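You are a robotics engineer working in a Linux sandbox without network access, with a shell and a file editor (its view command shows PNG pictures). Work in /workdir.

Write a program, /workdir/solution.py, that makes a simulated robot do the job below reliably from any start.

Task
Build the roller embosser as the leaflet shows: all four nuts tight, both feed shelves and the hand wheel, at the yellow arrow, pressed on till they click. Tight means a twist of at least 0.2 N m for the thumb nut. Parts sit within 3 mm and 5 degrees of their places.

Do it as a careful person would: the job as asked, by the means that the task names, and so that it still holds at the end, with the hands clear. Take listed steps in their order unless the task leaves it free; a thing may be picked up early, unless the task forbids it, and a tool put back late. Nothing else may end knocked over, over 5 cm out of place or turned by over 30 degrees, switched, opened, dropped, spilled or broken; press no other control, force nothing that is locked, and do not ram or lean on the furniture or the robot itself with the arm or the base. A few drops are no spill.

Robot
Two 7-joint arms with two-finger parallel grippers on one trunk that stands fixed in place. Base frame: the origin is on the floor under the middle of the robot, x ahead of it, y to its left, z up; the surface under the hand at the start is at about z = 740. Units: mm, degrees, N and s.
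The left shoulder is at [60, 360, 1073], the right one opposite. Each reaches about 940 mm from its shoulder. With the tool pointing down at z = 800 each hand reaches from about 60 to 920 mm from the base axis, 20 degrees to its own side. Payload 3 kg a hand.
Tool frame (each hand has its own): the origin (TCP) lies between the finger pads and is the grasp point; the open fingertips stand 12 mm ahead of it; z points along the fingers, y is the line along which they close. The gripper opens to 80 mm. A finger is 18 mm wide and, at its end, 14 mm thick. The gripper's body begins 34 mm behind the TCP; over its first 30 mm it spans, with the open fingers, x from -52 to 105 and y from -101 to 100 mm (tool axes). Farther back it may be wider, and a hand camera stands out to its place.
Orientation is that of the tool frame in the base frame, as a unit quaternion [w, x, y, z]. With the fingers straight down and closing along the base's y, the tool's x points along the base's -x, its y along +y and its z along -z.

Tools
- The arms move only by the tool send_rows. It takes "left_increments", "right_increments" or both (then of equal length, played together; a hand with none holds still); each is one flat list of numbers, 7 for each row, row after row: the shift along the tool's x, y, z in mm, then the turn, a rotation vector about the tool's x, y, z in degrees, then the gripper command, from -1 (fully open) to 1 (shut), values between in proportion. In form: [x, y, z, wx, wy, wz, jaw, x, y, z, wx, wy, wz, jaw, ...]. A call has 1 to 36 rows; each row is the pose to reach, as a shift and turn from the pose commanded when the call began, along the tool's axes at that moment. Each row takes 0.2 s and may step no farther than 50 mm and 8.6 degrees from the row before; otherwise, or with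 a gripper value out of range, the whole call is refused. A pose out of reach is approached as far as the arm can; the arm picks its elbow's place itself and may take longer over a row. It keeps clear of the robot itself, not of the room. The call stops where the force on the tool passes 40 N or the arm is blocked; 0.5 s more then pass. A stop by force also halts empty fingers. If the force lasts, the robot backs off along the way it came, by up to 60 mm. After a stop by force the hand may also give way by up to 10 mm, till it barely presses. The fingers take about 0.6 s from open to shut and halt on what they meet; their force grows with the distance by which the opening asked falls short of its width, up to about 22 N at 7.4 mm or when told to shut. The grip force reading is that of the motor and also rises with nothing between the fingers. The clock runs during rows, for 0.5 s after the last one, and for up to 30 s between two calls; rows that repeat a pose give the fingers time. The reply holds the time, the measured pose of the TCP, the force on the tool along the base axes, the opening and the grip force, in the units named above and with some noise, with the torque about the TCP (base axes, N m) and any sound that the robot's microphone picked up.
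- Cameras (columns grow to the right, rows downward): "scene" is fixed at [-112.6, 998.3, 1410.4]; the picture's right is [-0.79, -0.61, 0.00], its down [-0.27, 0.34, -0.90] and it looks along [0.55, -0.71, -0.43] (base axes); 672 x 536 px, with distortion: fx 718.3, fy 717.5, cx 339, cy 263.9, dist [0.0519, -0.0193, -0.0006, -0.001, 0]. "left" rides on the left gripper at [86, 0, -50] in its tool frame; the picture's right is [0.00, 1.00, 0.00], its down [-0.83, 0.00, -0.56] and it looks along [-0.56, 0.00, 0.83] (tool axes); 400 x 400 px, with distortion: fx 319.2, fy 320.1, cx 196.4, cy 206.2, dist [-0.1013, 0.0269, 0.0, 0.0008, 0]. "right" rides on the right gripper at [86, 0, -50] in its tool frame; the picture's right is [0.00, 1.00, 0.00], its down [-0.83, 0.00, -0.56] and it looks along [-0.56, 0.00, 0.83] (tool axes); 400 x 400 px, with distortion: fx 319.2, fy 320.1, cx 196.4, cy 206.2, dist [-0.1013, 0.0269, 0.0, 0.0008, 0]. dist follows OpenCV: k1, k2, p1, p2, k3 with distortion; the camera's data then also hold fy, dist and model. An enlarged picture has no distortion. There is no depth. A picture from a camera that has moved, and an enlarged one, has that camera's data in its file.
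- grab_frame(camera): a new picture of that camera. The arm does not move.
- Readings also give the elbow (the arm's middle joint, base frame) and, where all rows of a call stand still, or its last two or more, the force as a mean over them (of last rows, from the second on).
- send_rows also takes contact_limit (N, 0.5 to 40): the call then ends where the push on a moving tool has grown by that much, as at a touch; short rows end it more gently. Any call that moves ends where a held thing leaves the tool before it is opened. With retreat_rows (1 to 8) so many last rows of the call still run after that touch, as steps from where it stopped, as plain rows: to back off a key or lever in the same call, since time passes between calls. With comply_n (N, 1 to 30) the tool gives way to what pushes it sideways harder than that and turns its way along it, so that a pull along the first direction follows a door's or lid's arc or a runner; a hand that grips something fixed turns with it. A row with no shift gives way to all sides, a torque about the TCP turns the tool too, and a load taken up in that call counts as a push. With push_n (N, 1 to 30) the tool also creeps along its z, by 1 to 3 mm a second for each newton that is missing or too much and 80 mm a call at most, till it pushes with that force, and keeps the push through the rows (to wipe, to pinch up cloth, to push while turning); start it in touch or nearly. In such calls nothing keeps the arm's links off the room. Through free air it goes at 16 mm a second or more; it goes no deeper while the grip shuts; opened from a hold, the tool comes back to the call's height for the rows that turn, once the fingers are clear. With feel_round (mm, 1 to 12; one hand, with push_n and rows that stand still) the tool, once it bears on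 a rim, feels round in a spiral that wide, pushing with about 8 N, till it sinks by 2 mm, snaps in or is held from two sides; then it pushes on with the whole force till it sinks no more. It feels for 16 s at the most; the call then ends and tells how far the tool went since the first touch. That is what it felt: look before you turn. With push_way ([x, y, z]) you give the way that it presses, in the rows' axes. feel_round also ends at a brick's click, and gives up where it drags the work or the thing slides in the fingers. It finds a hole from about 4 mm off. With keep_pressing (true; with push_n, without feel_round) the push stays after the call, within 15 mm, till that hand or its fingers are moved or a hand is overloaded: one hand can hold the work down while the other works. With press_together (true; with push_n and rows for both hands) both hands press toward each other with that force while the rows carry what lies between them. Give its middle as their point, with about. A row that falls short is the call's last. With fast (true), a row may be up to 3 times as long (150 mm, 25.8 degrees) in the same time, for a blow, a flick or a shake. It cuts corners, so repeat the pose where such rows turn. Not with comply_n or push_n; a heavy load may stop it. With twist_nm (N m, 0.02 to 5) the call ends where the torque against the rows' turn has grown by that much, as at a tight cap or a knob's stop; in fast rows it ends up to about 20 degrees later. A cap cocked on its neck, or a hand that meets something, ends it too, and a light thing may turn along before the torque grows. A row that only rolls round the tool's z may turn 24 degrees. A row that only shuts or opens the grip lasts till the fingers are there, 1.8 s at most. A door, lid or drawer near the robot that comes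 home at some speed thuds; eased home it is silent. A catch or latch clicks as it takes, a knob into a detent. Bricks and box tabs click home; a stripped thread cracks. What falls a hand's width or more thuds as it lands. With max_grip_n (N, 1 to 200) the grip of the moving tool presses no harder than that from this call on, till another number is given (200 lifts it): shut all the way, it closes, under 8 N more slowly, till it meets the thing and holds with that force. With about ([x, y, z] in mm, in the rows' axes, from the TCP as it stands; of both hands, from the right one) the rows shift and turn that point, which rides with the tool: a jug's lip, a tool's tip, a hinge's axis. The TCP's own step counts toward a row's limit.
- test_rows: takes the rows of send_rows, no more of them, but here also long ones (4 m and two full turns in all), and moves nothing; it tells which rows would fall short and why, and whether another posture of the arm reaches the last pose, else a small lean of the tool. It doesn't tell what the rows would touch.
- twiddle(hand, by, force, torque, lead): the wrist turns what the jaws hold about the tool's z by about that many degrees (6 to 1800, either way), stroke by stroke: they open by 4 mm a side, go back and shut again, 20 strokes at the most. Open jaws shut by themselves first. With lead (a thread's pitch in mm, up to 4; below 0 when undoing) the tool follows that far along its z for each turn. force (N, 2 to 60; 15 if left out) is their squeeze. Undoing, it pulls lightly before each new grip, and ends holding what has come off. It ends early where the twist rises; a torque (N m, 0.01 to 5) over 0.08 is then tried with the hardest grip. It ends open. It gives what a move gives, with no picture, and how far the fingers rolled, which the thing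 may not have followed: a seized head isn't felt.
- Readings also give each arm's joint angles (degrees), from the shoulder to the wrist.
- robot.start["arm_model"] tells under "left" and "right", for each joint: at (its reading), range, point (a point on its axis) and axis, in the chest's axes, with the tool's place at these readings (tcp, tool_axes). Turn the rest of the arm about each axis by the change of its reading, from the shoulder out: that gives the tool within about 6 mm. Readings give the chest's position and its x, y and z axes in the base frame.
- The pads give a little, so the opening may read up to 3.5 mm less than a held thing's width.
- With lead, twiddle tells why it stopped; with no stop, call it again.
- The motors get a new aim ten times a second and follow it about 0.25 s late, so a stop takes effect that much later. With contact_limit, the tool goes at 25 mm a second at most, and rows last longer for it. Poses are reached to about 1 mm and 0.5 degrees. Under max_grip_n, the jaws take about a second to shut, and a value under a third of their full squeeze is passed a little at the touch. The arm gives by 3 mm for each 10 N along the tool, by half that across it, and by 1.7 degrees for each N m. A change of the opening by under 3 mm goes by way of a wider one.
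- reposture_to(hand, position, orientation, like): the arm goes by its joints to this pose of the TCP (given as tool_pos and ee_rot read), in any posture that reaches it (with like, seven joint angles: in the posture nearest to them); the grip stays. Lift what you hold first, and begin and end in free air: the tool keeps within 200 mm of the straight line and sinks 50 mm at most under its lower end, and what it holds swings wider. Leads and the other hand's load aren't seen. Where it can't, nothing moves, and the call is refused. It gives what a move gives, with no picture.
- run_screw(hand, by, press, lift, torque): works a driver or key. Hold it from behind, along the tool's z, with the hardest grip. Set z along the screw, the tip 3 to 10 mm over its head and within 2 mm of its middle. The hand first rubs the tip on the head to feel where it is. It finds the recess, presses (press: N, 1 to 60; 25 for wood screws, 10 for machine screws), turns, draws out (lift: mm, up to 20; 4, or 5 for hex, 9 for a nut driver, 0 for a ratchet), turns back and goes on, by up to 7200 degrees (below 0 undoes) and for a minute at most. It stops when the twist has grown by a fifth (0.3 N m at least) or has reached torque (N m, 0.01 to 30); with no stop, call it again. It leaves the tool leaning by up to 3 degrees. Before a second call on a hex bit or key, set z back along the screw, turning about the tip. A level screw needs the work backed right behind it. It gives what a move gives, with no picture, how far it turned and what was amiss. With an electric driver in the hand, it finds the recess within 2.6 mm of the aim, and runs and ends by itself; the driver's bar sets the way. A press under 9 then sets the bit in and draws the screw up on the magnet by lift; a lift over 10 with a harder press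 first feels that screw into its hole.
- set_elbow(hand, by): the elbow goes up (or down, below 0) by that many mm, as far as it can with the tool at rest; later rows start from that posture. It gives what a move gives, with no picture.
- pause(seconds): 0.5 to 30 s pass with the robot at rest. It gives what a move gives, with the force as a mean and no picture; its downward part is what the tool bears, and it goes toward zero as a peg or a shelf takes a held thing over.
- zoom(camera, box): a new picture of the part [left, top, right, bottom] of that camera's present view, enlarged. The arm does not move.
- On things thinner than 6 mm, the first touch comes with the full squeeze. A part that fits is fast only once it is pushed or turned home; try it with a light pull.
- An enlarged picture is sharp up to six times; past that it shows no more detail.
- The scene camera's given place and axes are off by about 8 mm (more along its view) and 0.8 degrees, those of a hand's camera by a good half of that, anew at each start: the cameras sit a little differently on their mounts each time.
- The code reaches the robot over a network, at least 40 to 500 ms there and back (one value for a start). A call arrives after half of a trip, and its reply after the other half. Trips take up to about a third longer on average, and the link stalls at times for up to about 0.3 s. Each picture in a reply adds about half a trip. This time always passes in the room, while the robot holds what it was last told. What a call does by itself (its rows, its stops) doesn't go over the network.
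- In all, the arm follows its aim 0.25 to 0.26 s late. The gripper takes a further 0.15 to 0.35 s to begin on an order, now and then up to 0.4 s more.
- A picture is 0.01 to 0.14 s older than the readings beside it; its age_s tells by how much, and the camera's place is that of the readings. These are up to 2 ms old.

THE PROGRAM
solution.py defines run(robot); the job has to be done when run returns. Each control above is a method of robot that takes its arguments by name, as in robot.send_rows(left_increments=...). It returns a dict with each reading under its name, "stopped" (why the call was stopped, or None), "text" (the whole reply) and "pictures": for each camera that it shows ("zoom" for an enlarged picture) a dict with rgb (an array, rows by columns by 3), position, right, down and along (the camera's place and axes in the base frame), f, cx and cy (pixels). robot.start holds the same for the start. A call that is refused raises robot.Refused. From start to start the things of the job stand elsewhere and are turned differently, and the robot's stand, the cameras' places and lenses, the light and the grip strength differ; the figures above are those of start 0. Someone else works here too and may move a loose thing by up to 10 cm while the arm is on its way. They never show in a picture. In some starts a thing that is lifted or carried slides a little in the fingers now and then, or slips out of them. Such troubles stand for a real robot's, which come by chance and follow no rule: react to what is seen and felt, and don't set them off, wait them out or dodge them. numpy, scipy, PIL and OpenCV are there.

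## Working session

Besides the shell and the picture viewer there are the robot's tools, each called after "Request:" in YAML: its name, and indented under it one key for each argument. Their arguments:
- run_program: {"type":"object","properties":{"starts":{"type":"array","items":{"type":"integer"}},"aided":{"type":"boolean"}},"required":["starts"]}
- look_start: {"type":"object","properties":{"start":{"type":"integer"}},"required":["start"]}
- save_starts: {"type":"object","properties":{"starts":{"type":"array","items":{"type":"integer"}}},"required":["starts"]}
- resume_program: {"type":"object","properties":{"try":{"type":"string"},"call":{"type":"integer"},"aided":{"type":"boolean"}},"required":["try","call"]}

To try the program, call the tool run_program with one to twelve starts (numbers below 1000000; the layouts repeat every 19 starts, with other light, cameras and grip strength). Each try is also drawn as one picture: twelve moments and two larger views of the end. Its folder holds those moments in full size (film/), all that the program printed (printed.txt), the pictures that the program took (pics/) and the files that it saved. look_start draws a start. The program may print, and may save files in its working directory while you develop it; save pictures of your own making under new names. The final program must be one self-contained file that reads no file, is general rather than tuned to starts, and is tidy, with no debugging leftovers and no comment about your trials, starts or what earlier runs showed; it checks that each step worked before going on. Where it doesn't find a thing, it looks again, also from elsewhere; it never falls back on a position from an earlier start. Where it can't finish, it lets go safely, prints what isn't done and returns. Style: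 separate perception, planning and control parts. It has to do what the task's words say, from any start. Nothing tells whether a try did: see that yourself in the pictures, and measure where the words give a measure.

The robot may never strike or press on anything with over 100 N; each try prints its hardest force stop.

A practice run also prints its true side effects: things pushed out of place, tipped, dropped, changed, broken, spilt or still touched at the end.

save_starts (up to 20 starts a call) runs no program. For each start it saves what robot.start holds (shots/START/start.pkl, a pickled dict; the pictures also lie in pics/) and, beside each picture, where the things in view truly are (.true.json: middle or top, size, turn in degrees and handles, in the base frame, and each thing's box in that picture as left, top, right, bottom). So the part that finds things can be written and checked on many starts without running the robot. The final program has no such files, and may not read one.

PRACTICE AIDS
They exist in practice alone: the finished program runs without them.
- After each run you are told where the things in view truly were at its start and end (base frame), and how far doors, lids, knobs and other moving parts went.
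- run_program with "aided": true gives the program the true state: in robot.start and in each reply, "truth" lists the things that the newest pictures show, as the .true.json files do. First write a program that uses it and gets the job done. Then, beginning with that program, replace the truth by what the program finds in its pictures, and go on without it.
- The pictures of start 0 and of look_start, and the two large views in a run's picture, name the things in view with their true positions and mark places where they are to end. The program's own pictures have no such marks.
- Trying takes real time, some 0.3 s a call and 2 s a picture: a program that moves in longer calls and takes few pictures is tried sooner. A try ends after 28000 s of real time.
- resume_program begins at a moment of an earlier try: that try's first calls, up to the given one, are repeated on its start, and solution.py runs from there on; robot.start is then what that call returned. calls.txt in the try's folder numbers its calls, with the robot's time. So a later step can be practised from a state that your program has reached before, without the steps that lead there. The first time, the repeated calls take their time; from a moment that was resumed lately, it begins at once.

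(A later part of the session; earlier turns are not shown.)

```bash
cd /workdir; cat src/e_planning.py
```

```text
from d_finding import *  # module

# ======================================================================
# Planning: reach, clearance, viewpoints, grasps and places to set down
# ======================================================================

DOWN = np.diag([-1.0, 1.0, -1.0])
SKYLINE = TABLE_Z + 125
STANDOFF = 45.0
POKE_GAP = 8.0
NUT_GRIP = 7.0


def facing(yaw, tilt=0.0):
    """The tool pointing down, turned by yaw, its camera lowered by tilt."""
    return turn(EZ, yaw) @ turn(EY, tilt) @ DOWN


def raised(T, rise):
    return shifted(T, rise * EZ)


def backed(tool, distance):
    return shifted(tool, -distance * tool[:3, 2])


class Reach:
    """The measures of one arm, for judging tool poses and for the ways between them."""

    UPPER_ARM, FOREARM, WRIST_OFFSET, WRIST_TO_TCP = 326.6, 392.8, 88.0, 207.0
    FOLDED = 212.0

    def __init__(self, sign):
        self.sign, self.shoulder = sign, np.array([60.0, 360.0 * sign, 1073.0])

    def posture(self, tools):
        """With the elbow up: shoulder-to-wrist distance, and the wrist's twist, bend and roll."""
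        x, z = tools[..., :3, 0], tools[..., :3, 2]
        flange = tools[..., :3, 3] - self.WRIST_TO_TCP * z - self.shoulder
        radial = unit(flange * (1, 1, 0))
        out = unit(radial - z * dot(radial, z)[..., None])
        for _ in range(3):
            wrist = flange - self.WRIST_OFFSET * out
            span = np.linalg.norm(wrist, axis=-1)
            spread = (self.FOREARM ** 2 + span ** 2 - self.UPPER_ARM ** 2) / (2 * self.FOREARM * span)
            slope = (np.arcsin(wrist[..., 2] / span) - np.arccos(spread.clip(-1, 1)) - 0.21)[..., None]
            forearm = unit(wrist * (1, 1, 0)) * np.cos(slope) + EZ * np.sin(slope)
            out = unit(forearm - z * dot(forearm, z)[..., None])
            out = out * np.where(dot(out, radial) < 0, -1, 1)[..., None]
        twist = angle(np.cross(out, z), np.cross(EZ, radial))
        bend = np.degrees(np.arctan2(dot(forearm, out), dot(forearm, z)))
        roll = self.sign * np.degrees(np.arctan2(dot(np.cross(out, x), z), -dot(out, x)))
        return span, twist, bend, (roll + 225) % 360 - 225

    def strain(self, tools):
        """How awkward tool poses are for the arm; infinite where it can't take them."""
        span, twist, bend, roll = self.posture(tools)
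        cost = (np.maximum(span - 640, 0) / 35) ** 2 + (np.maximum(320 - span, 0) / 45) ** 2
        cost = cost + (np.maximum(self.FOLDED + 25 - span, 0) / 6) ** 2
        cost = cost + (twist / 60) ** 2 + (np.maximum(25 - bend, 0) / 25) ** 2
        cost = cost + (np.abs(roll + 45) / 130) ** 4 + (np.maximum(np.abs(roll + 45) - 135, 0) / 12) ** 2
        possible = (span < 712) & (span > 170) & (bend > -22) & (np.abs(roll + 45) < 157)
        return np.where(possible & (self.sign * tools[..., 1, 3] > -380), cost, np.inf)

    def chart(self, tool, roll=None):
        """Position, lean and yaw of a pose; the yaw is counted the way the wrist can turn."""
        lean = swing(-EZ, tool[:3, 2])
        yaw = heading(-lean.T @ tool[:3, 0])
        near = heading(tool[:3, 3] - self.shoulder) + self.sign * (self.posture(tool)[3] if roll is None else roll)
        return np.r_[tool[:3, 3], rotvec(lean), near + wrapped(yaw - near)]

    def steps(self, poses, stride, degrees=8.2, roll=None):
        """The way through a list of poses in steps of limited size. It begins
        at the first of them, where the wrist's roll may be known."""
        way, a = [], self.chart(poses[0], roll)
        for goal in map(self.chart, poses[1:]):
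            d = goal - a
            if abs(wrapped(d[6])) < 40 and np.linalg.norm(d[:2]) < 80:
                d[6] = wrapped(d[6])
            n = int(np.ceil(max(np.linalg.norm(d[:3]) / stride, (np.linalg.norm(d[3:6]) + abs(d[6])) / degrees, 1e-3)))
            for v in a + np.outer(np.arange(1, n + 1) / n, d):
                way.append(pose(v[:3], Rotation.from_rotvec(v[3:6], degrees=True).as_matrix() @ facing(v[6])))
            a = a + d
        return way


def clearance(shape, place, things, card_margin=14.0):
    """Room to spare between a shape and the table and things; below zero it comes too near."""
    points = apply(place, shape.cloud)
    room = points[:, 2].min() - TABLE_Z - 1.2
    low, high = points.min(0) - 25, points.max(0) + 25
    for thing in things:
        theirs = apply(thing.place, thing.shape.cloud)
        if (theirs.min(0) < high).all() and (theirs.max(0) > low).all():
            near = min(thing.shape.distance(apply(inverse(thing.place), points)),
                       shape.distance(apply(inverse(place), theirs)))
            room = min(room, near - {"leaflet": card_margin, "board": 1.2}.get(thing.kind, 2.0))
    return room


def hand_clear(tools, opening, things):
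    return all(clearance(hand_shape(round(opening)), tool, things) > 0 for tool in tools)


def lowest(shape, places):
    """The height of a shape's lowest corner, for one pose or many."""
    corners = np.vstack([s.corners for s in shape.solids])
    return (places[..., 2, :3] @ corners.T).min(-1) + places[..., 2, 3]


def aloft(tool, load=None):
    """The pose lifted, if need be, till the hand and its load pass over the machine."""
    bottom = lowest(hand_shape(80), tool)
    if load is not None:
        bottom = min(bottom, lowest(SHAPES[load[0]], tool @ load[1]))
    return raised(tool, max(0.0, SKYLINE + 14 - bottom))


def route(reach, start, goal, things, load=None):
    """Poses that lead up from the start and across to above the goal, or None.
    A load is the kind of a held part and its pose in the tool frame."""
    a, b = aloft(start, load), aloft(goal, load)
    middle = reach.steps([a, b], 20)
    middle = middle[len(middle) // 2]
    tall = [t for t in things if t.top() > SKYLINE + 4]
    least = min(reach.FOLDED + 8, reach.posture(a)[0], reach.posture(b)[0]) - 8
    for detour in (None, (0, 0, 50), (-90, 0, 30), (90, 0, 30), (-180, 0, 60), (170, 0, 60)):
        way = [a, b] if detour is None else [a, aloft(shifted(middle, detour), load), b]
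        samples = reach.steps(way, 30, 15)[:-1]
        bodies = [(hand_shape(80), T) for T in samples] + [(SHAPES[load[0]], T @ load[1]) for T in samples if load]
        if all(lowest(s, T) > SKYLINE + 4 and clearance(s, T, tall, card_margin=8) > 0 for s, T in bodies):
            if all(least < reach.posture(T)[0] < 716 for T in samples):
                return way
    return None


def viewpoint(target, distance, yaw, tilt):
    R = facing(yaw, tilt)
    return pose(target - R @ (MOUNT[:3, 3] + distance * MOUNT[:3, 2]), R)


def viewpoints(reach, target, distance, tilt, yaw, things):
    """Tool poses from which the camera sees a target freely, as (cost, pose), the best first."""
    if yaw is None:
        yaw = heading(target - reach.shoulder) - 20 * reach.sign
    options = []
    for more, turned, lean in itertools.product((0, 40, 90), range(-180, 180, 20), (0, -15, 12, -30)):
        tool = viewpoint(target, distance + more, yaw + turned, tilt + lean)
        options.append((float(reach.strain(tool)) + more / 40 + abs(turned) / 50 + abs(lean) / 12, tool))
    blinds = [s for s in solids_of(t for t in things if np.linalg.norm(t.middle - target) > 15)
              if s.distance(target) > 5 and s.radius > 20]
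    for cost, tool in sorted((o for o in options if o[0] < np.inf), key=lambda o: o[0]):
        eye = (tool @ MOUNT)[:3, 3]
        if lowest(hand_shape(80), tool) > SKYLINE + 8 and hand_clear([tool], 80, things):
            if not any(s.hides(eye, target[None], skin=-4)[0] for s in blinds):
                yield cost, tool


def spread_views(reach, target, distance, tilt, yaw, things):
    """Viewpoints of a target whose lines of sight differ well from each other."""
    lines = []
    for _, tool in viewpoints(reach, target, distance, tilt, yaw, things):
        line = (tool @ MOUNT)[:3, 2]
        if all(angle(line, other) > 32 for other in lines):
            lines.append(line)
            yield tool


# Ways to grip: the part's axis that the fingers close along, the width there, the points
# gripped, and how far short of them the TCP stays. Parts are fitted with the first grip.
def along(axis, places, centre=ORIGIN):
    return [centre + np.asarray(axis) * p for p in places]


GRIPS = {
    "black": [(EX, 20, along(EY, (0, 14, -14), 6 * EZ), (4,)), (EY, 74, [ORIGIN], (5, 9, 13)),
              (EZ, 36, along(EY, (15, -15)), (5,))],
    "white": [(EX, 20, along(EY, (0, 14, -14), 3 * EZ), (4,)), (EY, 74, [ORIGIN], (5, 9, 13)),
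              (EZ, 30, along(EY, (15, -15)), (5,))],
    "red": [(EX, 20, along(EY, (0, 14, -14)), (8.3, 10.5)), (EY, 74, [ORIGIN], (8.3, 10.5, 13)),
            (EZ, 12, [ORIGIN], (5, 9))],
    "grey": [(EY, 30, along(EX, (0, 15, -15, 40, -40)), (1, 5))],
    "pink": [(EY, 30, along(EX, (0, 15, -15, 40, -40)), (1, 5))],
    "shelf": [(EX, 6, along(EY, (15, -15, 0), np.array((46, 0, 27))), (8,)),
              (EX, 6, [(46, 8, 0), (46, -8, 0), (46, 0, -20), (46, 8, -20), (46, -8, -20)], (0, 5)),
              (EZ, 3, along(EY, (12, -12), 19.4 * EZ), (0,)), (EY, 50, along(EX, (0, 30), 19.4 * EZ), (5,))],
    "bridge": [(EY, 14, along(EX, (0, 18, -18), 14 * EZ), (6,)), (EZ, 8, along(EY, (22, -22)), (0,)),
               (EY, 74, [ORIGIN], (7,))],
    "nut": [(EY, 25.5, [2 * EZ], (5, 8, 12)), (EZ, 16, [ORIGIN], (4, 11)),
            *((turn(EX, askew) @ EY, 29, [ORIGIN], (6, 12)) for askew in (22, -22, 55, -55))],
    "wheel": [(EY, 54, [ORIGIN], (0, 6, 9)), (EX, 18, [ORIGIN], (8,))],
}
# How far the tool may lean from the vertical when a part is fitted, and how far it had best.
FITTING_LEANS = {"black": (21, 0), "white": (21, 0), "red": (21, 0), "grey": (26, 0), "pink": (26, 0),
                 "shelf": (11, 0), "bridge": (16, 0), "nut": (26, 0), "wheel": (46, 25)}
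# How high over its seat a part is lined up, and from how high it may slide home by itself.
HOVER = {"black": 118, "white": 82, "red": 52, "grey": 36, "pink": 36, "shelf": 42, "bridge": 40, "nut": 30}
SLIDE = {"black": 84, "white": 48, "red": 18, "bridge": 6}


class Grasps:
    """All the ways to hold one kind of part, as tool poses in the part's frame."""

    def __init__(self, kind):
        self.kind = kind
        rows = []
        for n, (axis, width, points, shorts) in enumerate(GRIPS[kind]):
            for (i, point), (j, short) in itertools.product(enumerate(points), enumerate(shorts)):
                for z, y in itertools.product(ring(ORIGIN, axis, 1, 72), (axis, -axis)):
                    tool = pose(point - short * z, np.column_stack([np.cross(y, z), y, z]))
                    end_in_view = kind not in ("grey", "pink") or point @ tool[:3, 0] > -1
                    cost = 0.8 * n + 0.4 * min(i, 3) + 0.6 * j + (width > 70)
                    rows.append((tool, width, n == 0 and end_in_view, cost))
        self.tools, self.widths, self.usual, self.costs = map(np.array, zip(*rows))
        axis = EX if kind == "wheel" else EZ
        turns = {"pink": [0], "nut": range(0, 360, 15), "wheel": range(0, 360, 15)}.get(kind, [0, 180])
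        self.symmetries = np.array([pose(R=turn(axis, a)) for a in turns])

    def leans(self, places):
        """How far the tool leans from the vertical, for each pose of the part and each grasp."""
        return np.degrees(np.arccos((-places[:, 2, :3] @ self.tools[:, :3, 2].T).clip(-1, 1)))

    @functools.cache
    def possible(self, n):
        """Whether the fingers, just short of shut, and the hand keep off the rest of the part."""
        hand, part = hand_shape(round(self.widths[n] + 4)), SHAPES[self.kind]
        return min(hand.distance(apply(inverse(self.tools[n]), part.cloud)),
                   part.distance(apply(self.tools[n], hand.cloud))) > 0.4


GRASPS = {kind: Grasps(kind) for kind in KIT}


class Transfer:
    """One arm takes a thing, whose pose counts as start, and brings it to the pose end."""

    def __init__(self, reach, thing, start, end, grasp, width, opening):
        self.reach, self.thing, self.start, self.end = reach, thing, start, end
        self.grasp, self.width, self.opening = grasp, width, opening

    @property
    def load(self):
        return self.thing.kind, inverse(self.grasp)

    def way(self, tool, things):
        """All the poses that the tool passes from its present one on, or None."""
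        take, leave = self.start @ self.grasp, self.end @ self.grasp
        before = backed(take, STANDOFF)
        there = route(self.reach, tool, before, things)
        onward = route(self.reach, take, leave, [t for t in things if t is not self.thing], self.load)
        return there and onward and [*there, before, take, *onward, leave]

    def resembles(self, other):
        distance, degrees = gap(self.start @ self.grasp, other.start @ other.grasp)
        return self.reach is other.reach and distance < 10 and degrees < 14

    def holds(self, width):
        """Whether shut fingers that are this far apart have the thing between them."""
        least = 12 if self.thing.kind == "nut" and self.width > 26 else self.width - 4.5
        return max(least, 0.8) < width < self.width + 2.5


def lean_of(tools):
    return angle(tools[..., :3, 2], -EZ)


def opening_for(take, width, things, thing):
    """The widest opening with which the hand gets to a grasp and up again, or None."""
    way = [backed(take, d) for d in (0, 15, 30, STANDOFF)]
    way += [raised(T, rise) for T in (take, way[-1]) for rise in (20, 50, 90)]
    for opening in dict.fromkeys(min(80, width + more) for more in (18, 12, 8)):
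        if hand_clear(way, opening, things) and clearance(hand_shape(round(opening)), take, [thing]) > -1.5:
            return opening
    return None


def effort(reach, tools):
    """The strain of tool poses and of those above them; infinite where the hand would meet the table."""
    high = tools.copy()
    high[:, 2, 3] = np.maximum(high[:, 2, 3], SKYLINE + 45)
    strain = np.maximum(reach.strain(tools), reach.strain(high))
    return np.where(lowest(hand_shape(40), tools) > TABLE_Z + 1.2, strain, np.inf)


def cheapest(reach, places, grasp, costs):
    """Those of a part's poses in which an arm holds it most easily by a grasp, as (cost, index)."""
    live = np.flatnonzero(np.isfinite(costs))
    totals = costs[live] + effort(reach, places[live] @ grasp)
    return [(totals[k], live[k]) for k in np.argsort(totals)[:12] if totals[k] < np.inf]


def transfers(thing, ends, end_costs, reaches, things, fitting):
    """Ways to bring a thing to one of the poses in ends, the easiest first."""
    kind, grasps = thing.kind, GRASPS[thing.kind]
    starts = thing.place @ grasps.symmetries
    most, best = FITTING_LEANS[kind] if fitting else (56, 0)
    take_leans, leave_leans = grasps.leans(starts), grasps.leans(ends)
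    take_costs = np.where(take_leans < 56, grasps.costs + (take_leans / 22) ** 2, np.inf)
    leave_costs = np.where((leave_leans < most) & (grasps.usual | (not fitting)),
                           end_costs[:, None] + ((leave_leans - best) / (8 if fitting else 22)) ** 2, np.inf)

    @functools.cache
    def opening(n, i):
        return opening_for(starts[i] @ grasps.tools[n], grasps.widths[n], things, Thing(kind, starts[i]))

    @functools.cache
    def can_leave(n, j):
        tool = raised(ends[j] @ grasps.tools[n], SLIDE.get(kind, 0) * fitting)
        way = [raised(tool, rise) for rise in (0, 15, 40, 80)]
        way += [backed(tool, d) for d in (15, STANDOFF)] if kind != "wheel" or not fitting else []
        return hand_clear(way, min(80, grasps.widths[n] + 9), things)

    # A grasp waits in the queue at its lowest possible cost till its poses are worth working out.
    bounds = take_costs.min(0) + leave_costs.min(0)
    queue = sorted((bounds[n], n, arm, ()) for n in np.flatnonzero(bounds < np.inf) for arm in range(len(reaches)))
    while queue and opening.cache_info().misses + can_leave.cache_info().misses < 2500:
        _, n, arm, pair = heapq.heappop(queue)
        reach, grasp = reaches[arm], grasps.tools[n]
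        if pair:
            if opening(n, pair[0]) and can_leave(n, pair[1]):
                yield Transfer(reach, thing, starts[pair[0]], ends[pair[1]], grasp, grasps.widths[n], opening(n, pair[0]))
        elif (firsts := cheapest(reach, starts, grasp, take_costs[:, n])) and grasps.possible(n):
            for (a, i), (b, j) in itertools.product(firsts, cheapest(reach, ends, grasp, leave_costs[:, n])):
                heapq.heappush(queue, (a + b, n, arm, (i, j)))


def fittings(scene, thing, reaches):
    """Ways to bring a thing straight to one of its free seats."""
    yaws = range(0, 360, 30) if thing.kind == "nut" else [0]
    ends = np.array([scene.base @ seat @ pose(R=turn(EZ, a)) for seat in scene.free_seats(thing.kind) for a in yaws])
    return transfers(thing, ends, np.zeros(len(ends)), reaches, scene.things(without=thing), fitting=True)


def free_spots(scene, thing, radius):
    """Level places on the table or a board with room around them, as (cost, point)."""
    others = scene.things(without=thing)
    grid = np.mgrid[300:800:15, -450:480:15, TABLE_Z + 4:TABLE_Z + 5].reshape(3, -1).T.astype(float)
    grid = grid[(grid[:, :2] @ scene.outline[:, :2].T + scene.outline[:, 2]).max(1) < -radius - 15]
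    room = np.full(len(grid), 130.0)
    for other in others + scene.cradles:
        local = np.abs(apply(inverse(other.place), grid))
        if other.kind == "board":
            outside = (local[:, :2] - (155, 125)).max(1)
            room[np.abs(outside) < radius + 8] = 0
            grid[outside < 0, 2] = TABLE_Z + BOARD_THICKNESS + 4
        else:
            cloud = apply(other.place, other.shape.cloud)
            apart = np.linalg.norm(grid[:, None, :2] - cloud[::4, :2], axis=2).min(1)
            apart[other.shape.solids[0].distance(apply(inverse(other.place), grid)) < 0] = 0
            room = np.minimum(room, apart - radius - 0.4 * min(cloud[:, 2].max() - TABLE_Z, 100))
    spots = []
    while len(spots) < 8 and room.max() > 8:
        i = room.argmax()
        spots.append((40 / (room[i] + 10), grid[i] - 4 * EZ))
        room[np.linalg.norm(grid - grid[i], axis=1) < 70] = 0
    return spots


def resting_poses(scene, thing, up):
    """Poses, and their costs, in which a thing can be set down with one axis of its own upward."""
    shape, level = thing.shape, swing(up, EZ)
    radius = np.linalg.norm((shape.cloud @ level.T)[:, :2], axis=1).max()
    ends, costs = [], []
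    for (cost, spot), yaw in itertools.product(free_spots(scene, thing, radius), range(0, 360, 30)):
        for axis, askew in [(EX, 0)] + list(itertools.product((EX, EY), (7, -7, 14, -14))):
            end = pose(spot, turn(EZ, yaw) @ turn(axis, askew) @ level)
            ends.append(raised(end, spot[2] - lowest(shape, end)))
            costs.append(cost + abs(askew) / 4)
    return np.array(ends).reshape(-1, 4, 4), np.array(costs)


def stagings(scene, thing, reaches, righting=True):
    """Ways to set a thing down elsewhere: the usual way up if that can be done, else
    a quarter turn nearer to that, else as it lies but with more room around it."""
    usual = RESTS[thing.kind][0][0]
    steady = [up for up, _ in RESTS[thing.kind] if np.abs(up).max() == 1]
    steady += [-up for up in steady if abs(up[2]) == 0 and thing.kind not in ("nut", "wheel")]
    present = min(steady, key=lambda up: angle(up, thing.place[2, :3]))
    ups = [present]
    if righting:
        nearer = [up for up in steady if 1 < angle(up, usual) < angle(thing.place[2, :3], usual) - 45]
        ups = [usual] + nearer[:2] + ([present] if angle(present, usual) > 1 else [])
    for up in ups:
        ends, costs = resting_poses(scene, thing, up)
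        if len(ends):
            costs += np.linalg.norm(ends[:, :2, 3] - scene.base[:2, 3], axis=1) / 400
            yield from itertools.islice(transfers(thing, ends, costs, reaches, scene.things(without=thing), False), 12)


def refuge(scene, plan):
    """Where to leave a held part that can't be fitted: where it came from, if it stood
    firmly there, else the handiest free spot."""
    if plan.start[2, 2] > 0.98 and not scene.lies_on_machine(plan.thing):
        return plan.start
    ends, costs = resting_poses(scene, plan.thing, RESTS[plan.thing.kind][0][0])
    options = cheapest(plan.reach, ends, plan.grasp, costs + (lean_of(ends @ plan.grasp) / 22) ** 2)
    free = (ends[j] for _, j in options if hand_clear([ends[j] @ plan.grasp], plan.opening, scene.things()))
    return next(free, plan.start)


def blockers(scene, thing, reaches):
    """The neighbours whose removal may let the fingers get at a thing, the surest first."""
    def helps(gone):
        rest = copy.copy(scene)
        rest.loose = [t for t in scene.loose if t not in gone]
        return next(itertools.chain(fittings(rest, thing, reaches), stagings(rest, thing, reaches)), None) is not None

    near = scene.neighbours(thing, 140)
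    if helps(near):
        yield from (other for other in near if helps([other]))
        yield from near


def release_height(kind, seated, opening, things):
    """How far above its seated pose the tool has to let go of a part, lest the hand meet the machine."""
    most = SLIDE.get(kind, 0)
    return next((rise for rise in range(0, most, 2) if hand_clear([raised(seated, rise - 3)], opening, things)), most)


def easiest(reaches, tools, usable):
    """Pairs of an arm and one of the tool poses that it can take, the easiest first."""
    options = [(float(max(reach.strain(T), reach.strain(aloft(T)))) + n / 200, reach, T)
               for reach in reaches for n, T in enumerate(tools)]
    for cost, reach, tool in sorted(options, key=lambda o: o[0]):
        if cost < np.inf and usable(tool):
            yield reach, tool


def nut_grips(reaches, place, things):
    tools = [pose(place[:3, 3] + NUT_GRIP * EZ, facing(yaw)) for yaw in range(0, 360, 20)]
    return easiest(reaches, tools, lambda tool: hand_clear([tool], 40, things))


def pokes(reaches, point, way, things):
    """Tool poses in which the shut fingertips stand just short of a point, to press it along a direction."""
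    tip = box((-9.5, 9.5), (-14, 14), (11, 12)).corners
    tools = []
    for lean, yaw in [(0, a) for a in range(0, 360, 10)] if way[2] < -0.5 else itertools.product((25, 35), (0, 180)):
        R = turn(np.cross(way, EZ), lean) @ facing(heading(way) + yaw) if lean else facing(yaw)
        depth = tip @ R.T @ way
        tools.append(pose(point - POKE_GAP * way - R @ tip[depth > depth.max() - 0.3].mean(0), R))

    def usable(tool):
        ahead = POKE_GAP + 2 if way[2] < -0.5 else 3
        return hand_clear([tool, shifted(tool, ahead * way), raised(tool, 25), raised(tool, 50)], 0, things)

    return easiest(reaches, tools, usable)
```

```bash
cd /workdir; cat src/a_geometry.py src/b_parts.py src/z_debug.py; cat exp/rec.py exp/ed.py dev.sh mk.sh lg.sh raw.sh
```

```text
import contextlib
import copy
import functools
import heapq
import itertools
import re

import cv2
import numpy as np
from scipy.linalg import block_diag
from scipy.spatial import ConvexHull
from scipy.spatial.transform import Rotation

# ======================================================================
# Geometry: rigid poses as 4 x 4 matrices, convex solids, edge models
# ======================================================================

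EX, EY, EZ = np.eye(3)


def unit(v):
    v = np.asarray(v, float)
    return v / np.maximum(np.linalg.norm(v, axis=-1, keepdims=True), 1e-12)


def turn(axis, degrees):
    return Rotation.from_rotvec(unit(axis) * np.radians(degrees)).as_matrix()


def rotvec(R):
    return Rotation.from_matrix(R).as_rotvec(degrees=True)


def pose(p=(0, 0, 0), R=None):
    T = np.eye(4)
    T[:3, 3] = p
    if R is not None:
        T[:3, :3] = R
    return T


def inverse(T):
    return pose(-T[:3, :3].T @ T[:3, 3], T[:3, :3].T)


def apply(T, points):
    return np.asarray(points, float) @ T[:3, :3].T + T[:3, 3]


def shifted(T, d):
    return pose(T[:3, 3] + d, T[:3, :3])


def nudged(T, x):
    """T shifted by x[:3] (mm) and turned about its own origin by x[3:] (radians)."""
    return pose(T[:3, 3] + x[:3], Rotation.from_rotvec(x[3:]).as_matrix() @ T[:3, :3])


def offset(A, B):
    """The six numbers by which A is nudged to give B."""
    return np.r_[B[:3, 3] - A[:3, 3], np.radians(rotvec(B[:3, :3] @ A[:3, :3].T))]


def gap(A, B):
    """Distance (mm) and angle (degrees) between two poses."""
    x = offset(A, B)
    return np.linalg.norm(x[:3]), np.degrees(np.linalg.norm(x[3:]))


def between(A, B, share):
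    return nudged(A, offset(A, B) * share)


def dot(a, b):
    return (a * b).sum(-1)


def angle(a, b):
    return np.degrees(np.arccos(np.clip(dot(unit(a), unit(b)), -1, 1)))


def swing(a, b):
    """The smallest rotation that takes direction a to direction b."""
    axis = np.cross(a, b)
    if np.linalg.norm(axis) < 1e-9:
        axis = np.cross(a, EX if abs(unit(a)[0]) < 0.9 else EY)
    return turn(axis, angle(a, b))


def heading(v):
    return np.degrees(np.arctan2(v[1], v[0]))


def wrapped(degrees):
    return (degrees + 180) % 360 - 180


class Solid:
    """A convex body: corner points, and faces as normals . p <= limits."""

    def __init__(self, corners, normals):
        self.corners = np.asarray(corners, float)
        self.normals = np.asarray(normals, float)
        self.limits = (self.corners @ self.normals.T).max(0)
        self.middle = self.corners.mean(0)
        self.radius = np.linalg.norm(self.corners - self.middle, axis=1).max()

    def moved(self, T):
        return Solid(apply(T, self.corners), self.normals @ T[:3, :3].T)

    def distance(self, points):
        """A lower bound of the distance from the body, negative inside."""
        return (points @ self.normals.T - self.limits).max(-1)

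    def hides(self, eye, points, skin=0.25):
        room = self.limits - skin - self.normals @ eye
        slope = (points - eye) @ self.normals.T
        t = room / np.where(np.abs(slope) < 1e-9, 1e-9, slope)
        enter = np.where(slope < 0, t, 0).max(1)
        leave = np.where(slope >= 0, t, 1).min(1)
        return enter < np.minimum(leave, 1)


def box(x, y, z):
    return Solid(list(itertools.product(x, y, z)), np.vstack([np.eye(3), -np.eye(3)]))


def ring(centre, axis, radius, sides, phase=0.0):
    a = np.radians(phase + np.arange(sides) * 360 / sides)
    u = unit(np.cross(np.cross(axis, np.roll(axis, 1)), axis))
    v = np.cross(axis, u)
    return np.asarray(centre, float) + radius * (np.outer(np.cos(a), u) + np.outer(np.sin(a), v))


def prism(centre, axis, radius, span, sides=16):
    corners = np.vstack([ring(centre + axis * s, axis, radius, sides) for s in span])
    return Solid(corners, np.vstack([ring((0, 0, 0), axis, 1, sides, 180 / sides), axis, -axis]))


class Shape:
    """A part as convex solids plus the edges that show in a picture."""

    def __init__(self, pitch):
        self.pitch = pitch
        self.solids, self.tubes = [], []
        self.points, self.tangents = np.zeros((0, 3)), np.zeros((0, 3))

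    def _add(self, points, tangents):
        self.points = np.vstack([self.points, points])
        self.tangents = np.vstack([self.tangents, np.broadcast_to(unit(tangents), points.shape)])

    def line(self, a, b):
        a, b = np.asarray(a, float), np.asarray(b, float)
        n = max(1, int(round(np.linalg.norm(b - a) / self.pitch)))
        self._add(a + np.outer((np.arange(n) + 0.5) / n, b - a), b - a)

    def outline(self, corners, closed=True):
        for i in range(len(corners) - (not closed)):
            self.line(corners[i], corners[(i + 1) % len(corners)])

    def circle(self, centre, axis, radius):
        points = ring(centre, axis, radius, max(16, int(round(6.28 * radius / self.pitch))))
        self._add(points, np.cross(axis, points - centre))

    def block(self, x, y, z):
        solid = box(x, y, z)
        self.solids.append(solid)
        for a, b in itertools.combinations(solid.corners, 2):
            if np.count_nonzero(a - b) == 1:
                self.line(a, b)

    def cylinder(self, centre, axis, radius, span, rims=(0, 1)):
        centre = np.asarray(centre, float)
        self.solids.append(prism(centre, axis, radius, span))
        n = max(2, int(round((span[1] - span[0]) / self.pitch)))
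        along = span[0] + (np.arange(n) + 0.5) / n * (span[1] - span[0])
        self.tubes.append((centre + np.outer(along, axis), axis, radius))
        for end in rims:
            self.circle(centre + axis * span[end], axis, radius)

    def include(self, other, T):
        self.solids += [s.moved(T) for s in other.solids]
        self.tubes += [(apply(T, spine), T[:3, :3] @ axis, radius) for spine, axis, radius in other.tubes]
        self._add(apply(T, other.points), other.tangents @ T[:3, :3].T)

    def edges(self, eye):
        """Edge points and tangents, with the outlines of cylinders as seen from eye."""
        points, tangents = [self.points], [self.tangents]
        for spine, axis, radius in self.tubes:
            out = eye - spine[0]
            out = out - axis * (out @ axis)
            c = min(radius / max(np.linalg.norm(out), 1e-9), 1.0)
            for side in (1, -1):
                rim = unit(out) * c + side * np.cross(axis, unit(out)) * np.sqrt(1 - c * c)
                points.append(spine + radius * rim)
                tangents.append(np.broadcast_to(axis, spine.shape))
        return np.vstack(points), np.vstack(tangents)

    def cloud(self):
        """Points on all edges and along the cylinders, for clearance checks."""
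        sides = [spine + r * way for spine, axis, r in self.tubes for way in ring((0, 0, 0), axis, 1, 8)]
        return np.vstack([self.points, *sides, *(s.corners for s in self.solids)])

    def distance(self, points):
        """A lower bound of how near the nearest of the points comes to the shape."""
        return min(solid.distance(points).min() for solid in self.solids)

    def visible_edges(self, eye):
        points, tangents = self.edges(eye)
        seen = np.ones(len(points), bool)
        for solid in self.solids:
            seen[seen] = ~solid.hides(eye, points[seen])
        return points[seen], tangents[seen]
from a_geometry import *  # module

# ======================================================================
# The kit and the hand (mm). The base's frame has its origin under the
# middle of the plate and its x along the yellow arrow.
# ======================================================================

TABLE_Z = 740.0
BOARD_THICKNESS = 8.0
POSTS = [(x, y) for x in (80, -80) for y in (26, -26)]
POST_TOP = 121.0
ORIGIN = np.zeros(3)
PLATE_TOP = 17.5
ARROW = np.array([(66, -46, 18.1), (66, -68.2, 18.1), (94.3, -57.1, 18.1)])


def base_shape():
    s = Shape(3.0)
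    s.block((-100, 100), (-75, 75), (1.3, PLATE_TOP))
    for x, y in POSTS:
        a, b = np.sign(x), np.sign(y)
        s.outline([(a * u, b * v, PLATE_TOP) for u, v in ((42, 22), (50, 22), (50, 64), (42, 64))])
        s.cylinder((x, y, 0), EZ, 3.9, (PLATE_TOP, POST_TOP - 4), rims=())
        s.circle(np.array((x, y, POST_TOP - 0.2)), EZ, 2.95)
    s.outline(ARROW)
    return s


def block_shape(height, notched):
    """A block's edges are rounded, so they show a little inside its full size."""
    s, (d, w, h) = Shape(2.0), np.array([10, 37, height / 2]) - 0.17
    for y in (26, -26):
        s.circle(np.array((0, y, h)), EZ, 4.9)
        s.circle(np.array((0, y, -h)), EZ, 4.9)
    if not notched:
        s.block((-d, d), (-w, w), (-h, h))
        return s
    s.solids += [box((-d, d), (-w, w), (-h, h - 10.1)),
                 box((-d, d), (5.4, w), (-h, h)), box((-d, d), (-w, -5.4), (-h, h))]
    side = [(w, -h), (w, h), (7, h), (5.4, h - 1.5), (5.4, h - 4.7), (4.7, h - 7.4), (2.7, h - 9.4)]
    side += [(0, h - 10.1)] + [(-y, z) for y, z in side[::-1]]
    for x in (d, -d):
        s.outline([(x, y, z) for y, z in side])
    for y, z in side[:3] + side[-3:]:
        s.line((-d, y, z), (d, y, z))
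    return s


def roller_shape(long_end):
    s = Shape(3.0)
    s.cylinder(ORIGIN, EX, 15, (-68, 68))
    s.cylinder(ORIGIN, EX, 5, (68, long_end), rims=(1,))
    s.cylinder(ORIGIN, EX, 5, (-91.5, -68), rims=(0,))
    return s


def shelf_shape():
    s = Shape(2.5)
    s.block((-48.9, 48.9), (-24.9, 24.9), (17.8, 20.9))
    for x in ((43.1, 48.9), (-48.9, -43.1)):
        s.block(x, (-24.9, 24.9), (20.9, 32.8))
        s.block(x, (-19.8, 19.8), (-33, 17.8))
    return s


def bridge_shape():
    s = Shape(3.0)
    s.block((-92, 92), (-37, 37), (-4, 4))
    s.block((-34.7, 34.7), (-6.5, 6.5), (4, 23.7))
    for x, y in POSTS:
        s.circle(np.array((x, y, 4)), EZ, 4.85)
        s.circle(np.array((x, y, -4)), EZ, 4.85)
    return s


def nut_shape():
    s = Shape(1.5)
    s.solids.append(prism(ORIGIN, EZ, 13, (-4, 8), 12))
    s.cylinder(ORIGIN, EZ, 12.8, (-4, 8))
    s.solids.pop()
    s.cylinder(ORIGIN, EZ, 8, (-8, -4), rims=(0,))
    s.circle(EZ * 8, EZ, 4.3)
    s.circle(EZ * -8, EZ, 4.3)
    return s


def wheel_shape():
    s = Shape(2.0)
    s.cylinder(ORIGIN, EX, 27, (-9, 9))
    s.circle(EX * 9.1, EX, 14)
    s.circle(EX * -9, EX, 5.3)
    return s


def board_shape():
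    s = Shape(8.0)
    s.block((-155, 155), (-125, 125), (-4, 4))
    return s


def leaflet_shape(lengthwise=True):
    """A card that leans back by 30 degrees from its front edge, with the room under it."""
    s, w = Shape(8.0), 208
    for x, z in ((0, 4), (47.5, 86.3), (152, 267)) if lengthwise else ():
        s.line((x, w, z), (x, -w, z))
    for y in (w, -w):
        s.outline([(191, y, 2), (0, y, 3), (152, y, 267)], closed=False)
    corners = [(x, y, z) for y in (w, -w) for x, z in ((-2.3, 0), (191, 0), (191, 267), (152, 267))]
    s.solids.append(Solid(corners, [EX, -EX, EY, -EY, EZ, -EZ, turn(EY, 30) @ -EX]))
    return s


SHAPES = {
    "base": base_shape(),
    "black": block_shape(36, True),
    "white": block_shape(30, True),
    "red": block_shape(12, False),
    "grey": roller_shape(91.5),
    "pink": roller_shape(113.5),
    "shelf": shelf_shape(),
    "bridge": bridge_shape(),
    "nut": nut_shape(),
    "wheel": wheel_shape(),
    "board": board_shape(),
    "leaflet": leaflet_shape(),
}
LEAFLET_ENDS = leaflet_shape(lengthwise=False)
KIT = {"black": 2, "grey": 1, "white": 2, "pink": 1, "shelf": 2, "red": 2, "bridge": 1, "nut": 4, "wheel": 1}

# The ways a thing can lie: the axis of its own that points up, and the turn
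# about the vertical after which it looks the same. The usual way comes first.
BLOCK_RESTS = [(EZ, 180), (EX, 360), (-EZ, 180), (EY, 360)]
RESTS = {
    "base": [(EZ, 360)],
    "board": [(EZ, 180)],
    "leaflet": [(EZ, 360)],
    "black": BLOCK_RESTS,
    "white": BLOCK_RESTS,
    "red": [(EZ, 180), (EX, 180), (unit((1, 0, 1.5)), 360)],
    "grey": [(EZ, 180)],
    "pink": [(EZ, 360)],
    "shelf": [(EZ, 180), (EY, 360), (-EZ, 180), (EX, 360)],
    "bridge": [(EZ, 180), (EY, 360), (unit((0, 0.67, -1)), 360)],
    "nut": [(EZ, 1), (EX, 360), (unit((1, 0, 0.9)), 360), (-EZ, 1), (unit((1, 0, -0.9)), 360)],
    "wheel": [(EZ, 360), (EX, 1), (-EX, 1)],
}


# Where each part ends, in the base's frame.
SEATS = {
    "black": [(80, 0, 35.8), (-80, 0, 35.8)],
    "grey": [(0, 0, 48.3)],
    "white": [(80, 0, 68.8), (-80, 0, 68.8)],
    "pink": [(0, 0, 78.8)],
    "shelf": [(0, 43, 43), (0, -43, 43)],
    "red": [(80, 0, 89.8), (-80, 0, 89.8)],
    "bridge": [(0, 0, 99.8)],
    "nut": [(x, y, 111.8) for x, y in POSTS],
    "wheel": [(107, 0, 78.8)],
}
FINGERTIP = 12 * EZ
MOUNT = pose((86, 0, -50), np.column_stack([EY, unit((-0.8268, 0, -0.5625)), unit((-0.5625, 0, 0.8268))]))


@functools.cache
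def hand_shape(opening):
    """The gripper, its camera and the wrist, in the tool frame."""
    s, w = Shape(4.0), opening / 2
    for side in (1, -1):
        s.block((-9.5, 9.5), sorted((side * w, side * (w + 15))), (-9, 12))
        s.block((-10, 10), sorted((side * (w + 7), side * (w + 21))), (-18, -9))
        s.block((-11, 11), sorted((side * (w + 10), side * (w + 27))), (-35, -18))
    s.pitch = 8.0
    s.block((-21, 21), (-103, 103), (-75, -35))
    s.block((-32, 32), (-106, 106), (-130, -75))
    s.block((-52, -21), (-16, 16), (-86, -47))
    s.block((76, 105), (-15, 15), (-86, -50))
    s.block((105, 112), (-15, 15), (-80, -60))
    s.block((30, 76), (-6, 6), (-102, -72))
    s.pitch = 16.0
    s.block((-80, 80), (-80, 80), (-160, -112))
    s.block((-50, 50), (-50, 50), (-260, -160))
    return s


# ---------------- debugging harness (not part of the final program) ----------------
import pickle, time, traceback, builtins
_LOG, _REC, _S = open("log.txt", "w"), open("rec.pkl", "wb"), dict(clock=0, n=0, truth=[], t0=time.time(), out=[])
def log(*a):
    _LOG.write(f"[{_S['clock']:.0f}] " + " ".join(str(x) for x in a) + "\n"); _LOG.flush()
def print(*a):
    log("PRINT", *a); s = " ".join(map(str, a))
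    if not s.endswith(": fitted"): _S["out"].append(f"{_S['clock']:.0f} {s}"[:150])
def rec(tag, **k):
    pickle.dump(dict(tag=tag, clock=_S["clock"], **k), _REC); _REC.flush()
def r1(x): return np.round(np.asarray(x, float), 1).tolist()
def show(T): return f"{r1(T[:3,3])} y{heading(T[:3,0]):.1f} t{angle(T[:3,2],EZ):.1f}"
def dif(A, B, frame=np.eye(4)):
    x = offset(A, B); return f"{r1(x[:3] @ frame[:3,:3])}{r1(np.degrees(x[3:] @ frame[:3,:3]))}"
KN = {'embosser': 'base', 'black': 'black', 'white': 'white', 'red': 'red', 'grey': 'grey', 'pink': 'pink', 'cream': 'shelf', 'bridge': 'bridge', 'thumb': 'nut', 'hand': 'wheel'}
def tru(kind, p):
    c = [t for t in _S["truth"] if (KN.get(t["name"].split()[0]) == kind or kind in t["name"]) and "centre" in t]
    if not c: return ""
    t = min(c, key=lambda t: np.linalg.norm(np.array(t["centre"]) - p)); return f"TRUE{t['centre']} y{t.get('yaw')} t{t.get('tilt')}"
def ids(ps): return [p.n for p in ps]
def things(ts): return [(t.kind, t.place, t.score) for t in ts]
class _Robot:
    def __init__(s, r): s._r, s.start, s.Refused = r, r.start, r.Refused
    def __getattr__(s, name):
        def call(**k):
            try: r = getattr(s._r, name)(**k)
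            except s.Refused as e: log("REFUSED", name, str(e)[:300]); raise
            _S["clock"] = r.get("clock", _S["clock"])
            if name in ("grab_frame", "zoom"): _S["truth"] = r.get("truth", []); _S["n"] += 1; return r
            h = k.get("hand") or ("left" if "left_increments" in k else "right")
            if name == "test_rows":
                if "fall short" in r["text"]: log("  test", h, r["text"].replace("\n", " ")[22:140])
                return r
            o = {a: (round(b, 1) if isinstance(b, float) else b) for a, b in k.items() if "incr" not in a and a not in ("hand", "position", "orientation", "like", "push_way")}
            rows = k.get(h + "_increments", [])
            extra = " | ".join(l for l in r["text"].split("\n") if not l.startswith(("left", "right", "chest", "clock", "stop")))
            log("   ", name[:4], h[0], len(rows) // 7, o or "", r[h + "_tool_pos"], "F", r[h + "_wrist_force"], "w", r[h + "_width"], f"g{r[h + '_grip_force']} T{r[h + '_torque'][2]}" if name == "twiddle" or "twist_nm" in k else "", "j", [int(j) for j in r[h + "_joint angles"]] if len(rows) != 7 else "", "STOP " + re.sub(r"stopped in | \(\w+ hand\)|; the commanded pose.*|the force on the tool | by as much as was asked", "", r["stopped"])[:130] if r.get("stopped") else "", extra[-120:])
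            return r
        return call
_pinit = Picture.__init__
def _pi(s, data, camera, opening):
    _pinit(s, data, camera, opening); s.n = _S["n"]
    rec("pic", n=s.n, meta={k: v for k, v in data.items() if k != "rgb"}, opening=opening, cam=id(camera), error=camera.error, cast=camera.cast, truth=_S["truth"])
Picture.__init__ = _pi
def wrap(owner, name, after):
    f = owner[name] if isinstance(owner, dict) else getattr(owner, name)
    def g(*a, **k):
        t = time.time(); pre = getattr(a[0], "base", None); r = f(*a, **k); _S["dt"], _S["pre"] = round(time.time() - t), pre
        try: after(r, *a, **k)
        except Exception: log(traceback.format_exc())
        return r
    owner.__setitem__(name, g) if isinstance(owner, dict) else setattr(owner, name, g)
_G = globals()
def _cal(r, sightings, base):
    cams = list(dict.fromkeys(p.camera for p, _ in sightings))
    log("CAL", len(sightings), show(r[0]), round(r[1], 2), tru("base", r[0][:3, 3]), [dif(np.eye(4), c.error) for c in cams]); rec("cal", base=r[0], cams={id(c): (c.error, c.cast) for c in cams}, pics=ids(p for p, _ in sightings))
wrap(_G, "calibrate", _cal)
def _find(r, wanted, pictures, low, high, others, *a, **k):
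    log("FIND", f"{_S['dt']}s", wanted, ids(pictures), "; ".join(f"{t.kind} {t.score:.2f} {t.middle.round().astype(int).tolist()} t{angle(t.place[:3,2],EZ):.0f}" for t in r)); rec("find", wanted=wanted, pics=ids(pictures), low=low, high=high, others=things(others), found=things(r))
wrap(_G, "find", _find)
def _again(r, thing, pictures, others):
    log("AGAIN", thing.kind, f"{_S['dt']}s", ids(pictures), r and f"{r.score:.2f} {show(r.place)} d{dif(thing.place, r.place)}", tru(thing.kind, thing.middle)); rec("again", kind=thing.kind, old=thing.place, place=r and r.place, score=r and r.score, pics=ids(pictures), others=things(others))
wrap(_G, "find_again", _again)
def _conf(r, thing, pictures, latest, others):
    log("CONF", latest.n, None if r is None else dif(thing.place, r), tru(thing.kind, thing.middle)); rec("conf", kind=thing.kind, old=thing.place, place=r, pics=[latest.n], others=things(others))
wrap(_G, "confirmed", _conf)
def _held(r, kind, expected, tool, picture, margin):
    log("HELD", kind, picture.n, round(r[1], 2), dif(expected, r[0], tool), show(r[0]), tru(kind, r[0][:3, 3])); rec("held", kind=kind, old=expected, place=r[0], score=r[1], tool=tool, pics=[picture.n], others=[])
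wrap(_G, "held_pose", _held)
def _track(r, scene, pictures, held=()):
    others = scene.machine()[1:] + list(held) + scene.loose
    log("BASE", ids(pictures), r, round(quality(SHAPES["base"], scene.base, pictures, solids_of(others)), 2), dif(_S["pre"], scene.base), show(scene.base), tru("base", scene.base[:3, 3])); rec("base", kind="base", place=scene.base, old=_S["pre"], pics=ids(pictures), others=things(others))
wrap(Scene, "track_base", _track)
def _seat(r, scene, kind, seat, pictures):
    log("SEAT", kind, ids(pictures), round(r.score, 2), dif(scene.base @ seat, r.place, scene.base), show(r.place), tru(kind, r.middle)); rec("seat", kind=kind, place=r.place, old=scene.base @ seat, score=r.score, pics=ids(pictures), others=things(scene.things()))
wrap(_G, "part_at_seat", _seat)
def _work(r, b, plans):
    log("PLAN", f"{_S['dt']}s", r and f"{r.thing.kind} arm{r.reach.sign} w{r.width}/{r.opening} lean {lean_of(r.start @ r.grasp):.0f}>{lean_of(r.end @ r.grasp):.0f} to {show(r.end)} grasp{r1(r.grasp[:3,3])}")
    if r is None: rec("noplan", base=b.scene.base, fitted=b.scene.fitted, furniture=things(b.scene.furniture), loose=things(b.scene.loose), cradles=things(b.scene.cradles))
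wrap(Builder, "workable", _work)
_run = run
def run(robot):
    try: _run(_Robot(robot))
    except Exception: _S["out"].append(traceback.format_exc()[-900:]); log(traceback.format_exc())
    builtins.print("\n".join(_S["out"][-8:]), f"| {_S['clock']:.0f}s sim, {time.time() - _S['t0']:.0f}s real, {_S['n']} pics")
import sys,pickle,glob,re,functools; sys.path.insert(0,'/workdir/src'); sys.path.insert(0,'/workdir/exp')
from g_job import *
from sheet import sheet
from PIL import Image
class Run:
    def __init__(s,name):
        s.dir=glob.glob(f'/workdir/runs/{name}')[0]; s.R=[]
        with open(s.dir+'/rec.pkl','rb') as f:
            while True:
                try: s.R.append(pickle.load(f))
                except Exception: break
        s.files=sorted((f for f in glob.glob(s.dir+'/pics/*.png') if not f.split('/')[-1].startswith('000_')),key=lambda f:int(f.split('/')[-1].split('_')[0]))
        s.meta={r['n']:r for r in s.R if r['tag']=='pic'}; s.cams={}
        for r in s.tag('cal')[-1:]:
            for k,(e,c) in r['cams'].items(): s.cams[k]=Camera(); s.cams[k].error,s.cams[k].cast=e,c
    def tag(s,*t): return [r for r in s.R if r['tag'] in t]
    @functools.cache
    def pic(s,n):
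        m=s.meta[n]; p=Picture(dict(m['meta'],rgb=np.array(Image.open(s.files[n-1]).convert('RGB'))),s.cams.get(m['cam'],Camera()),m['opening']); p.n=n; p.truth=m['truth']; return p
    def pics(s,r): return [s.pic(n) for n in r['pics']]
def T(l): return [Thing(*x) for x in l]
def crop(p,th,size=130,out=330,blinds=(),text='',dots=True):
    u,d=p.project(th.middle[None]); u=u[0]; r=size/2*p.focal[0]/d[0]; z=out/2/r
    M=np.array([[z,0,out/2-z*u[0]],[0,z,out/2-z*u[1]]]); im=cv2.warpAffine(p.rgb,M,(out,out),flags=cv2.INTER_CUBIC); im=np.clip(im*(170/max(60,np.percentile(im,90))),0,255).astype(np.uint8)
    m=Match(p,th.shape,th.place,.6,blinds)
    if m.count and dots:
        for q,w in zip(p.project(apply(th.place,m.local))[0],m.agreement()): cv2.circle(im,tuple(int(round(x*8)) for x in M@np.r_[q,1]),7,(0,255,0) if w>.4 else (255,0,0),-1,cv2.LINE_AA,3)
    cv2.putText(im,f'{text}#{p.n} {th.kind} {th.score:.2f} {angle(th.place[:3,2],EZ):.0f}',(3,14),0,.5,(255,255,0),1); return im
def scene_of(run):
    sc=Scene(); sc.base=run.tag('cal')[-1]['base']; f=run.tag('find'); sc.furniture=T(f[0]['found']); sc.loose=T(f[1]['found']); sc.cradles=[t for t in sc.loose if t.kind in('grey','pink','wheel')]; return sc
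def sub(f,a,b):
    f='/workdir/src/'+{'a':'a_geometry','b':'b_parts','c':'c_vision','d':'d_finding','e':'e_planning','f':'f_control','g':'g_job','z':'z_debug'}[f]+'.py'
    s=open(f).read(); assert s.count(a)==1,(f,s.count(a),a); open(f,'w').write(s.replace(a,b))
#!/bin/sh
cd /workdir; ./mk.sh src/[a-g]_*.py src/z_debug.py "$@"; python -m pyflakes solution.py 2>/dev/null | head; cd tmp && python -c "
import sys; sys.path.insert(0,'..'); import solution"
#!/bin/sh
cat "$@" | grep -v '# module$' > /workdir/solution.py
#!/bin/bash
# lg.sh RUN [grep pattern] [width]
grep -v '^\[[0-9]*\]     ' runs/$1/log.txt | grep -v '\]   test' | grep -E "${2:-.}" | cut -c1-${3:-200}
#!/bin/bash
# raw.sh RUN FROM TO [width] : raw log without settles/joints/tests
awk -F'[][]' -v a=$2 -v b=$3 '$2>=a && $2<=b' runs/$1/log.txt | grep -v '\]   test' | grep -vE 'send . 1  .* j +$' | sed -E "s/ j \[[^]]*\]//; s/'contact_limit'/cl/; s/'comply_n'/co/; s/^\[([0-9]+)\] +/\1 /; s/, /,/g" | cut -c1-${4:-170}
```

```bash
cd /workdir; ./lg.sh 020_start32 'PRINT|SEAT|AGAIN|FIND|HELD' 230 | sed -n 12,40p; echo; for s in 25 29; do ./lg.sh 020_start$s 'PRINT' 120 | grep -v fitted; done
```

```text
[328] HELD grey 38 0.8 [-1.4, 0.3, 1.0][-0.0, 0.5, 0.1] [549.9, -144.9, 822.5] y75.4 t0.4 TRUE[550.0, -146.0, 823.0] y163.0 t90
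[338] SEAT grey [39] 0.72 [-0.0, -0.5, -0.9][0.0, 1.0, 0.2] [550.0, -147.1, 787.2] y75.7 t1.0 TRUE[550.0, -149.0, 788.0] y166.0 t90
[338] PRINT grey roller: fitted
[357] AGAIN white 0s [40, 41] 0.76 [767.4, 265.1, 755.6] y54.2 t0.3 d[0.0, 0.4, -0.2][0.1, 0.1, -0.1] TRUE[767.0, 265.0, 755.0] y-126.0 t0
[382] HELD white 43 0.86 [-0.2, 0.3, -0.1][-0.0, 0.2, 0.1] [570.1, -69.8, 890.6] y75.5 t0.1 TRUE[570.0, -70.0, 890.0] y-104.0 t0
[402] SEAT white [44] 0.71 [0.4, 0.2, 1.4][0.1, 0.1, -0.0] [570.4, -68.5, 810.1] y75.6 t0.1 TRUE[571.0, -69.0, 809.0] y-104.0 t0
[402] PRINT white bearing block: fitted
[420] AGAIN white 0s [45, 46] 0.78 [532.0, 307.3, 755.5] y24.3 t0.1 d[0.1, -0.6, 0.1][0.2, -2.0, 0.0] TRUE[532.0, 307.0, 755.0] y-156.0 t0
[446] HELD white 48 0.91 [-0.3, 0.3, 0.1][0.0, -0.2, 0.1] [530.8, -222.9, 889.9] y75.7 t0.0 TRUE[531.0, -223.0, 889.0] y-104.0 t0
[464] SEAT white [49] 0.68 [-0.2, 1.0, 10.0][0.2, -1.7, -0.1] [529.4, -223.8, 818.6] y75.4 t1.8 TRUE[530.0, -224.0, 818.0] y-104.0 t2
[474] SEAT white [49, 50, 51] 0.71 [0.1, 0.6, 9.5][-0.1, -2.8, 0.1] [529.3, -223.4, 818.2] y75.7 t2.8 TRUE[530.0, -224.0, 818.0] y-104.0 t2
[474] PRINT white bearing block: it doesn't sit in its place
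[513] FIND 3s {'white': 1} [54, 55] white 0.34 [529, -225, 819] t0
[513] AGAIN white 3s [54, 55] 0.34 [528.7, -225.2, 818.6] y75.6 t0.2 d[-0.7, -1.8, 0.4][-2.7, 1.0, -0.1] TRUE[530.0, -224.0, 818.0] y-104.0 t2
[528] FIND 8s {'white': 1} [56, 57] 
[528] PRINT white bearing block: it is not where it was seen
[586] FIND 40s {'white': 1, 'pink': 1, 'shelf': 2, 'red': 2, 'bridge': 1, 'nut': 4, 'wheel': 1} [58, 59, 60, 61, 62, 63, 64, 65, 66, 67] bridge 0.86 [767, -424, 751] t0; shelf 0.66 [513, 91, 776] t5; pink 0.64 [585, -468, 767] t1;
[631] FIND 1s {'white': 1} [68, 69] white 0.31 [784, -417, 781] t159
[631] AGAIN white 1s [68, 69] 0.31 [784.3, -417.2, 781.5] y-176.0 t159.0 d[-2.5, 10.3, 23.8][-7.5, -12.1, -2.2] TRUE[530.0, -224.0, 818.0] y-104.0 t2
[640] FIND 1s {'white': 1} [] 
[640] PRINT white bearing block: it is not where it was seen
[687] FIND 40s {'white': 1, 'pink': 1, 'shelf': 2, 'red': 2, 'bridge': 1, 'nut': 4, 'wheel': 1} [70, 71, 72, 73, 74, 75, 76, 77, 78, 79] bridge 0.82 [768, -425, 751] t0; shelf 0.59 [756, -205, 773] t1; pink 0.64 [585, -467, 767] t
[733] FIND 2s {'white': 1} [80, 81] 
[733] AGAIN white 2s [80, 81] 0.03 [326.9, 386.3, 787.5] y-175.0 t95.9 d[-0.9, -3.2, -1.9][2.0, 2.3, -0.8] TRUE[571.0, -69.0, 809.0] y-104.0 t0
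[749] FIND 5s {'white': 1} [82, 83, 84] 
[749] PRINT white bearing block: it is not where it was seen
[799] FIND 39s {'white': 1, 'pink': 1, 'shelf': 2, 'red': 2, 'bridge': 1, 'nut': 4, 'wheel': 1} [85, 86, 87, 88, 89, 90, 91, 92, 93, 94] bridge 0.84 [767, -425, 751] t0; pink 0.67 [586, -468, 767] t1; shelf 0.60 [512, 91, 777] t4;
[844] FIND 2s {'white': 1} [95, 96] 
[844] AGAIN white 2s [95, 96] 0.28 [854.3, -210.4, 753.6] y178.9 t160.6 d[2.1, 1.8, -1.8][-1.6, 7.9, -0.8] TRUE[571.0, -69.0, 809.0] y-104.0 t0

[768] PRINT red pressure block: it doesn't sit in its place
[1765] PRINT thumb nut: setting it down elsewhere for a better grip
[1837] PRINT thumb nut: setting it down elsewhere for a better grip
[2359] PRINT BUILT; audit
[2596] PRINT The embosser is built.
[206] PRINT black foot block: setting it down elsewhere for a better grip
[924] PRINT red pressure block: it doesn't sit in its place
[2453] PRINT hand wheel: the base doesn't show where it was
[2550] PRINT BUILT; audit
[2771] PRINT The embosser is built.
```

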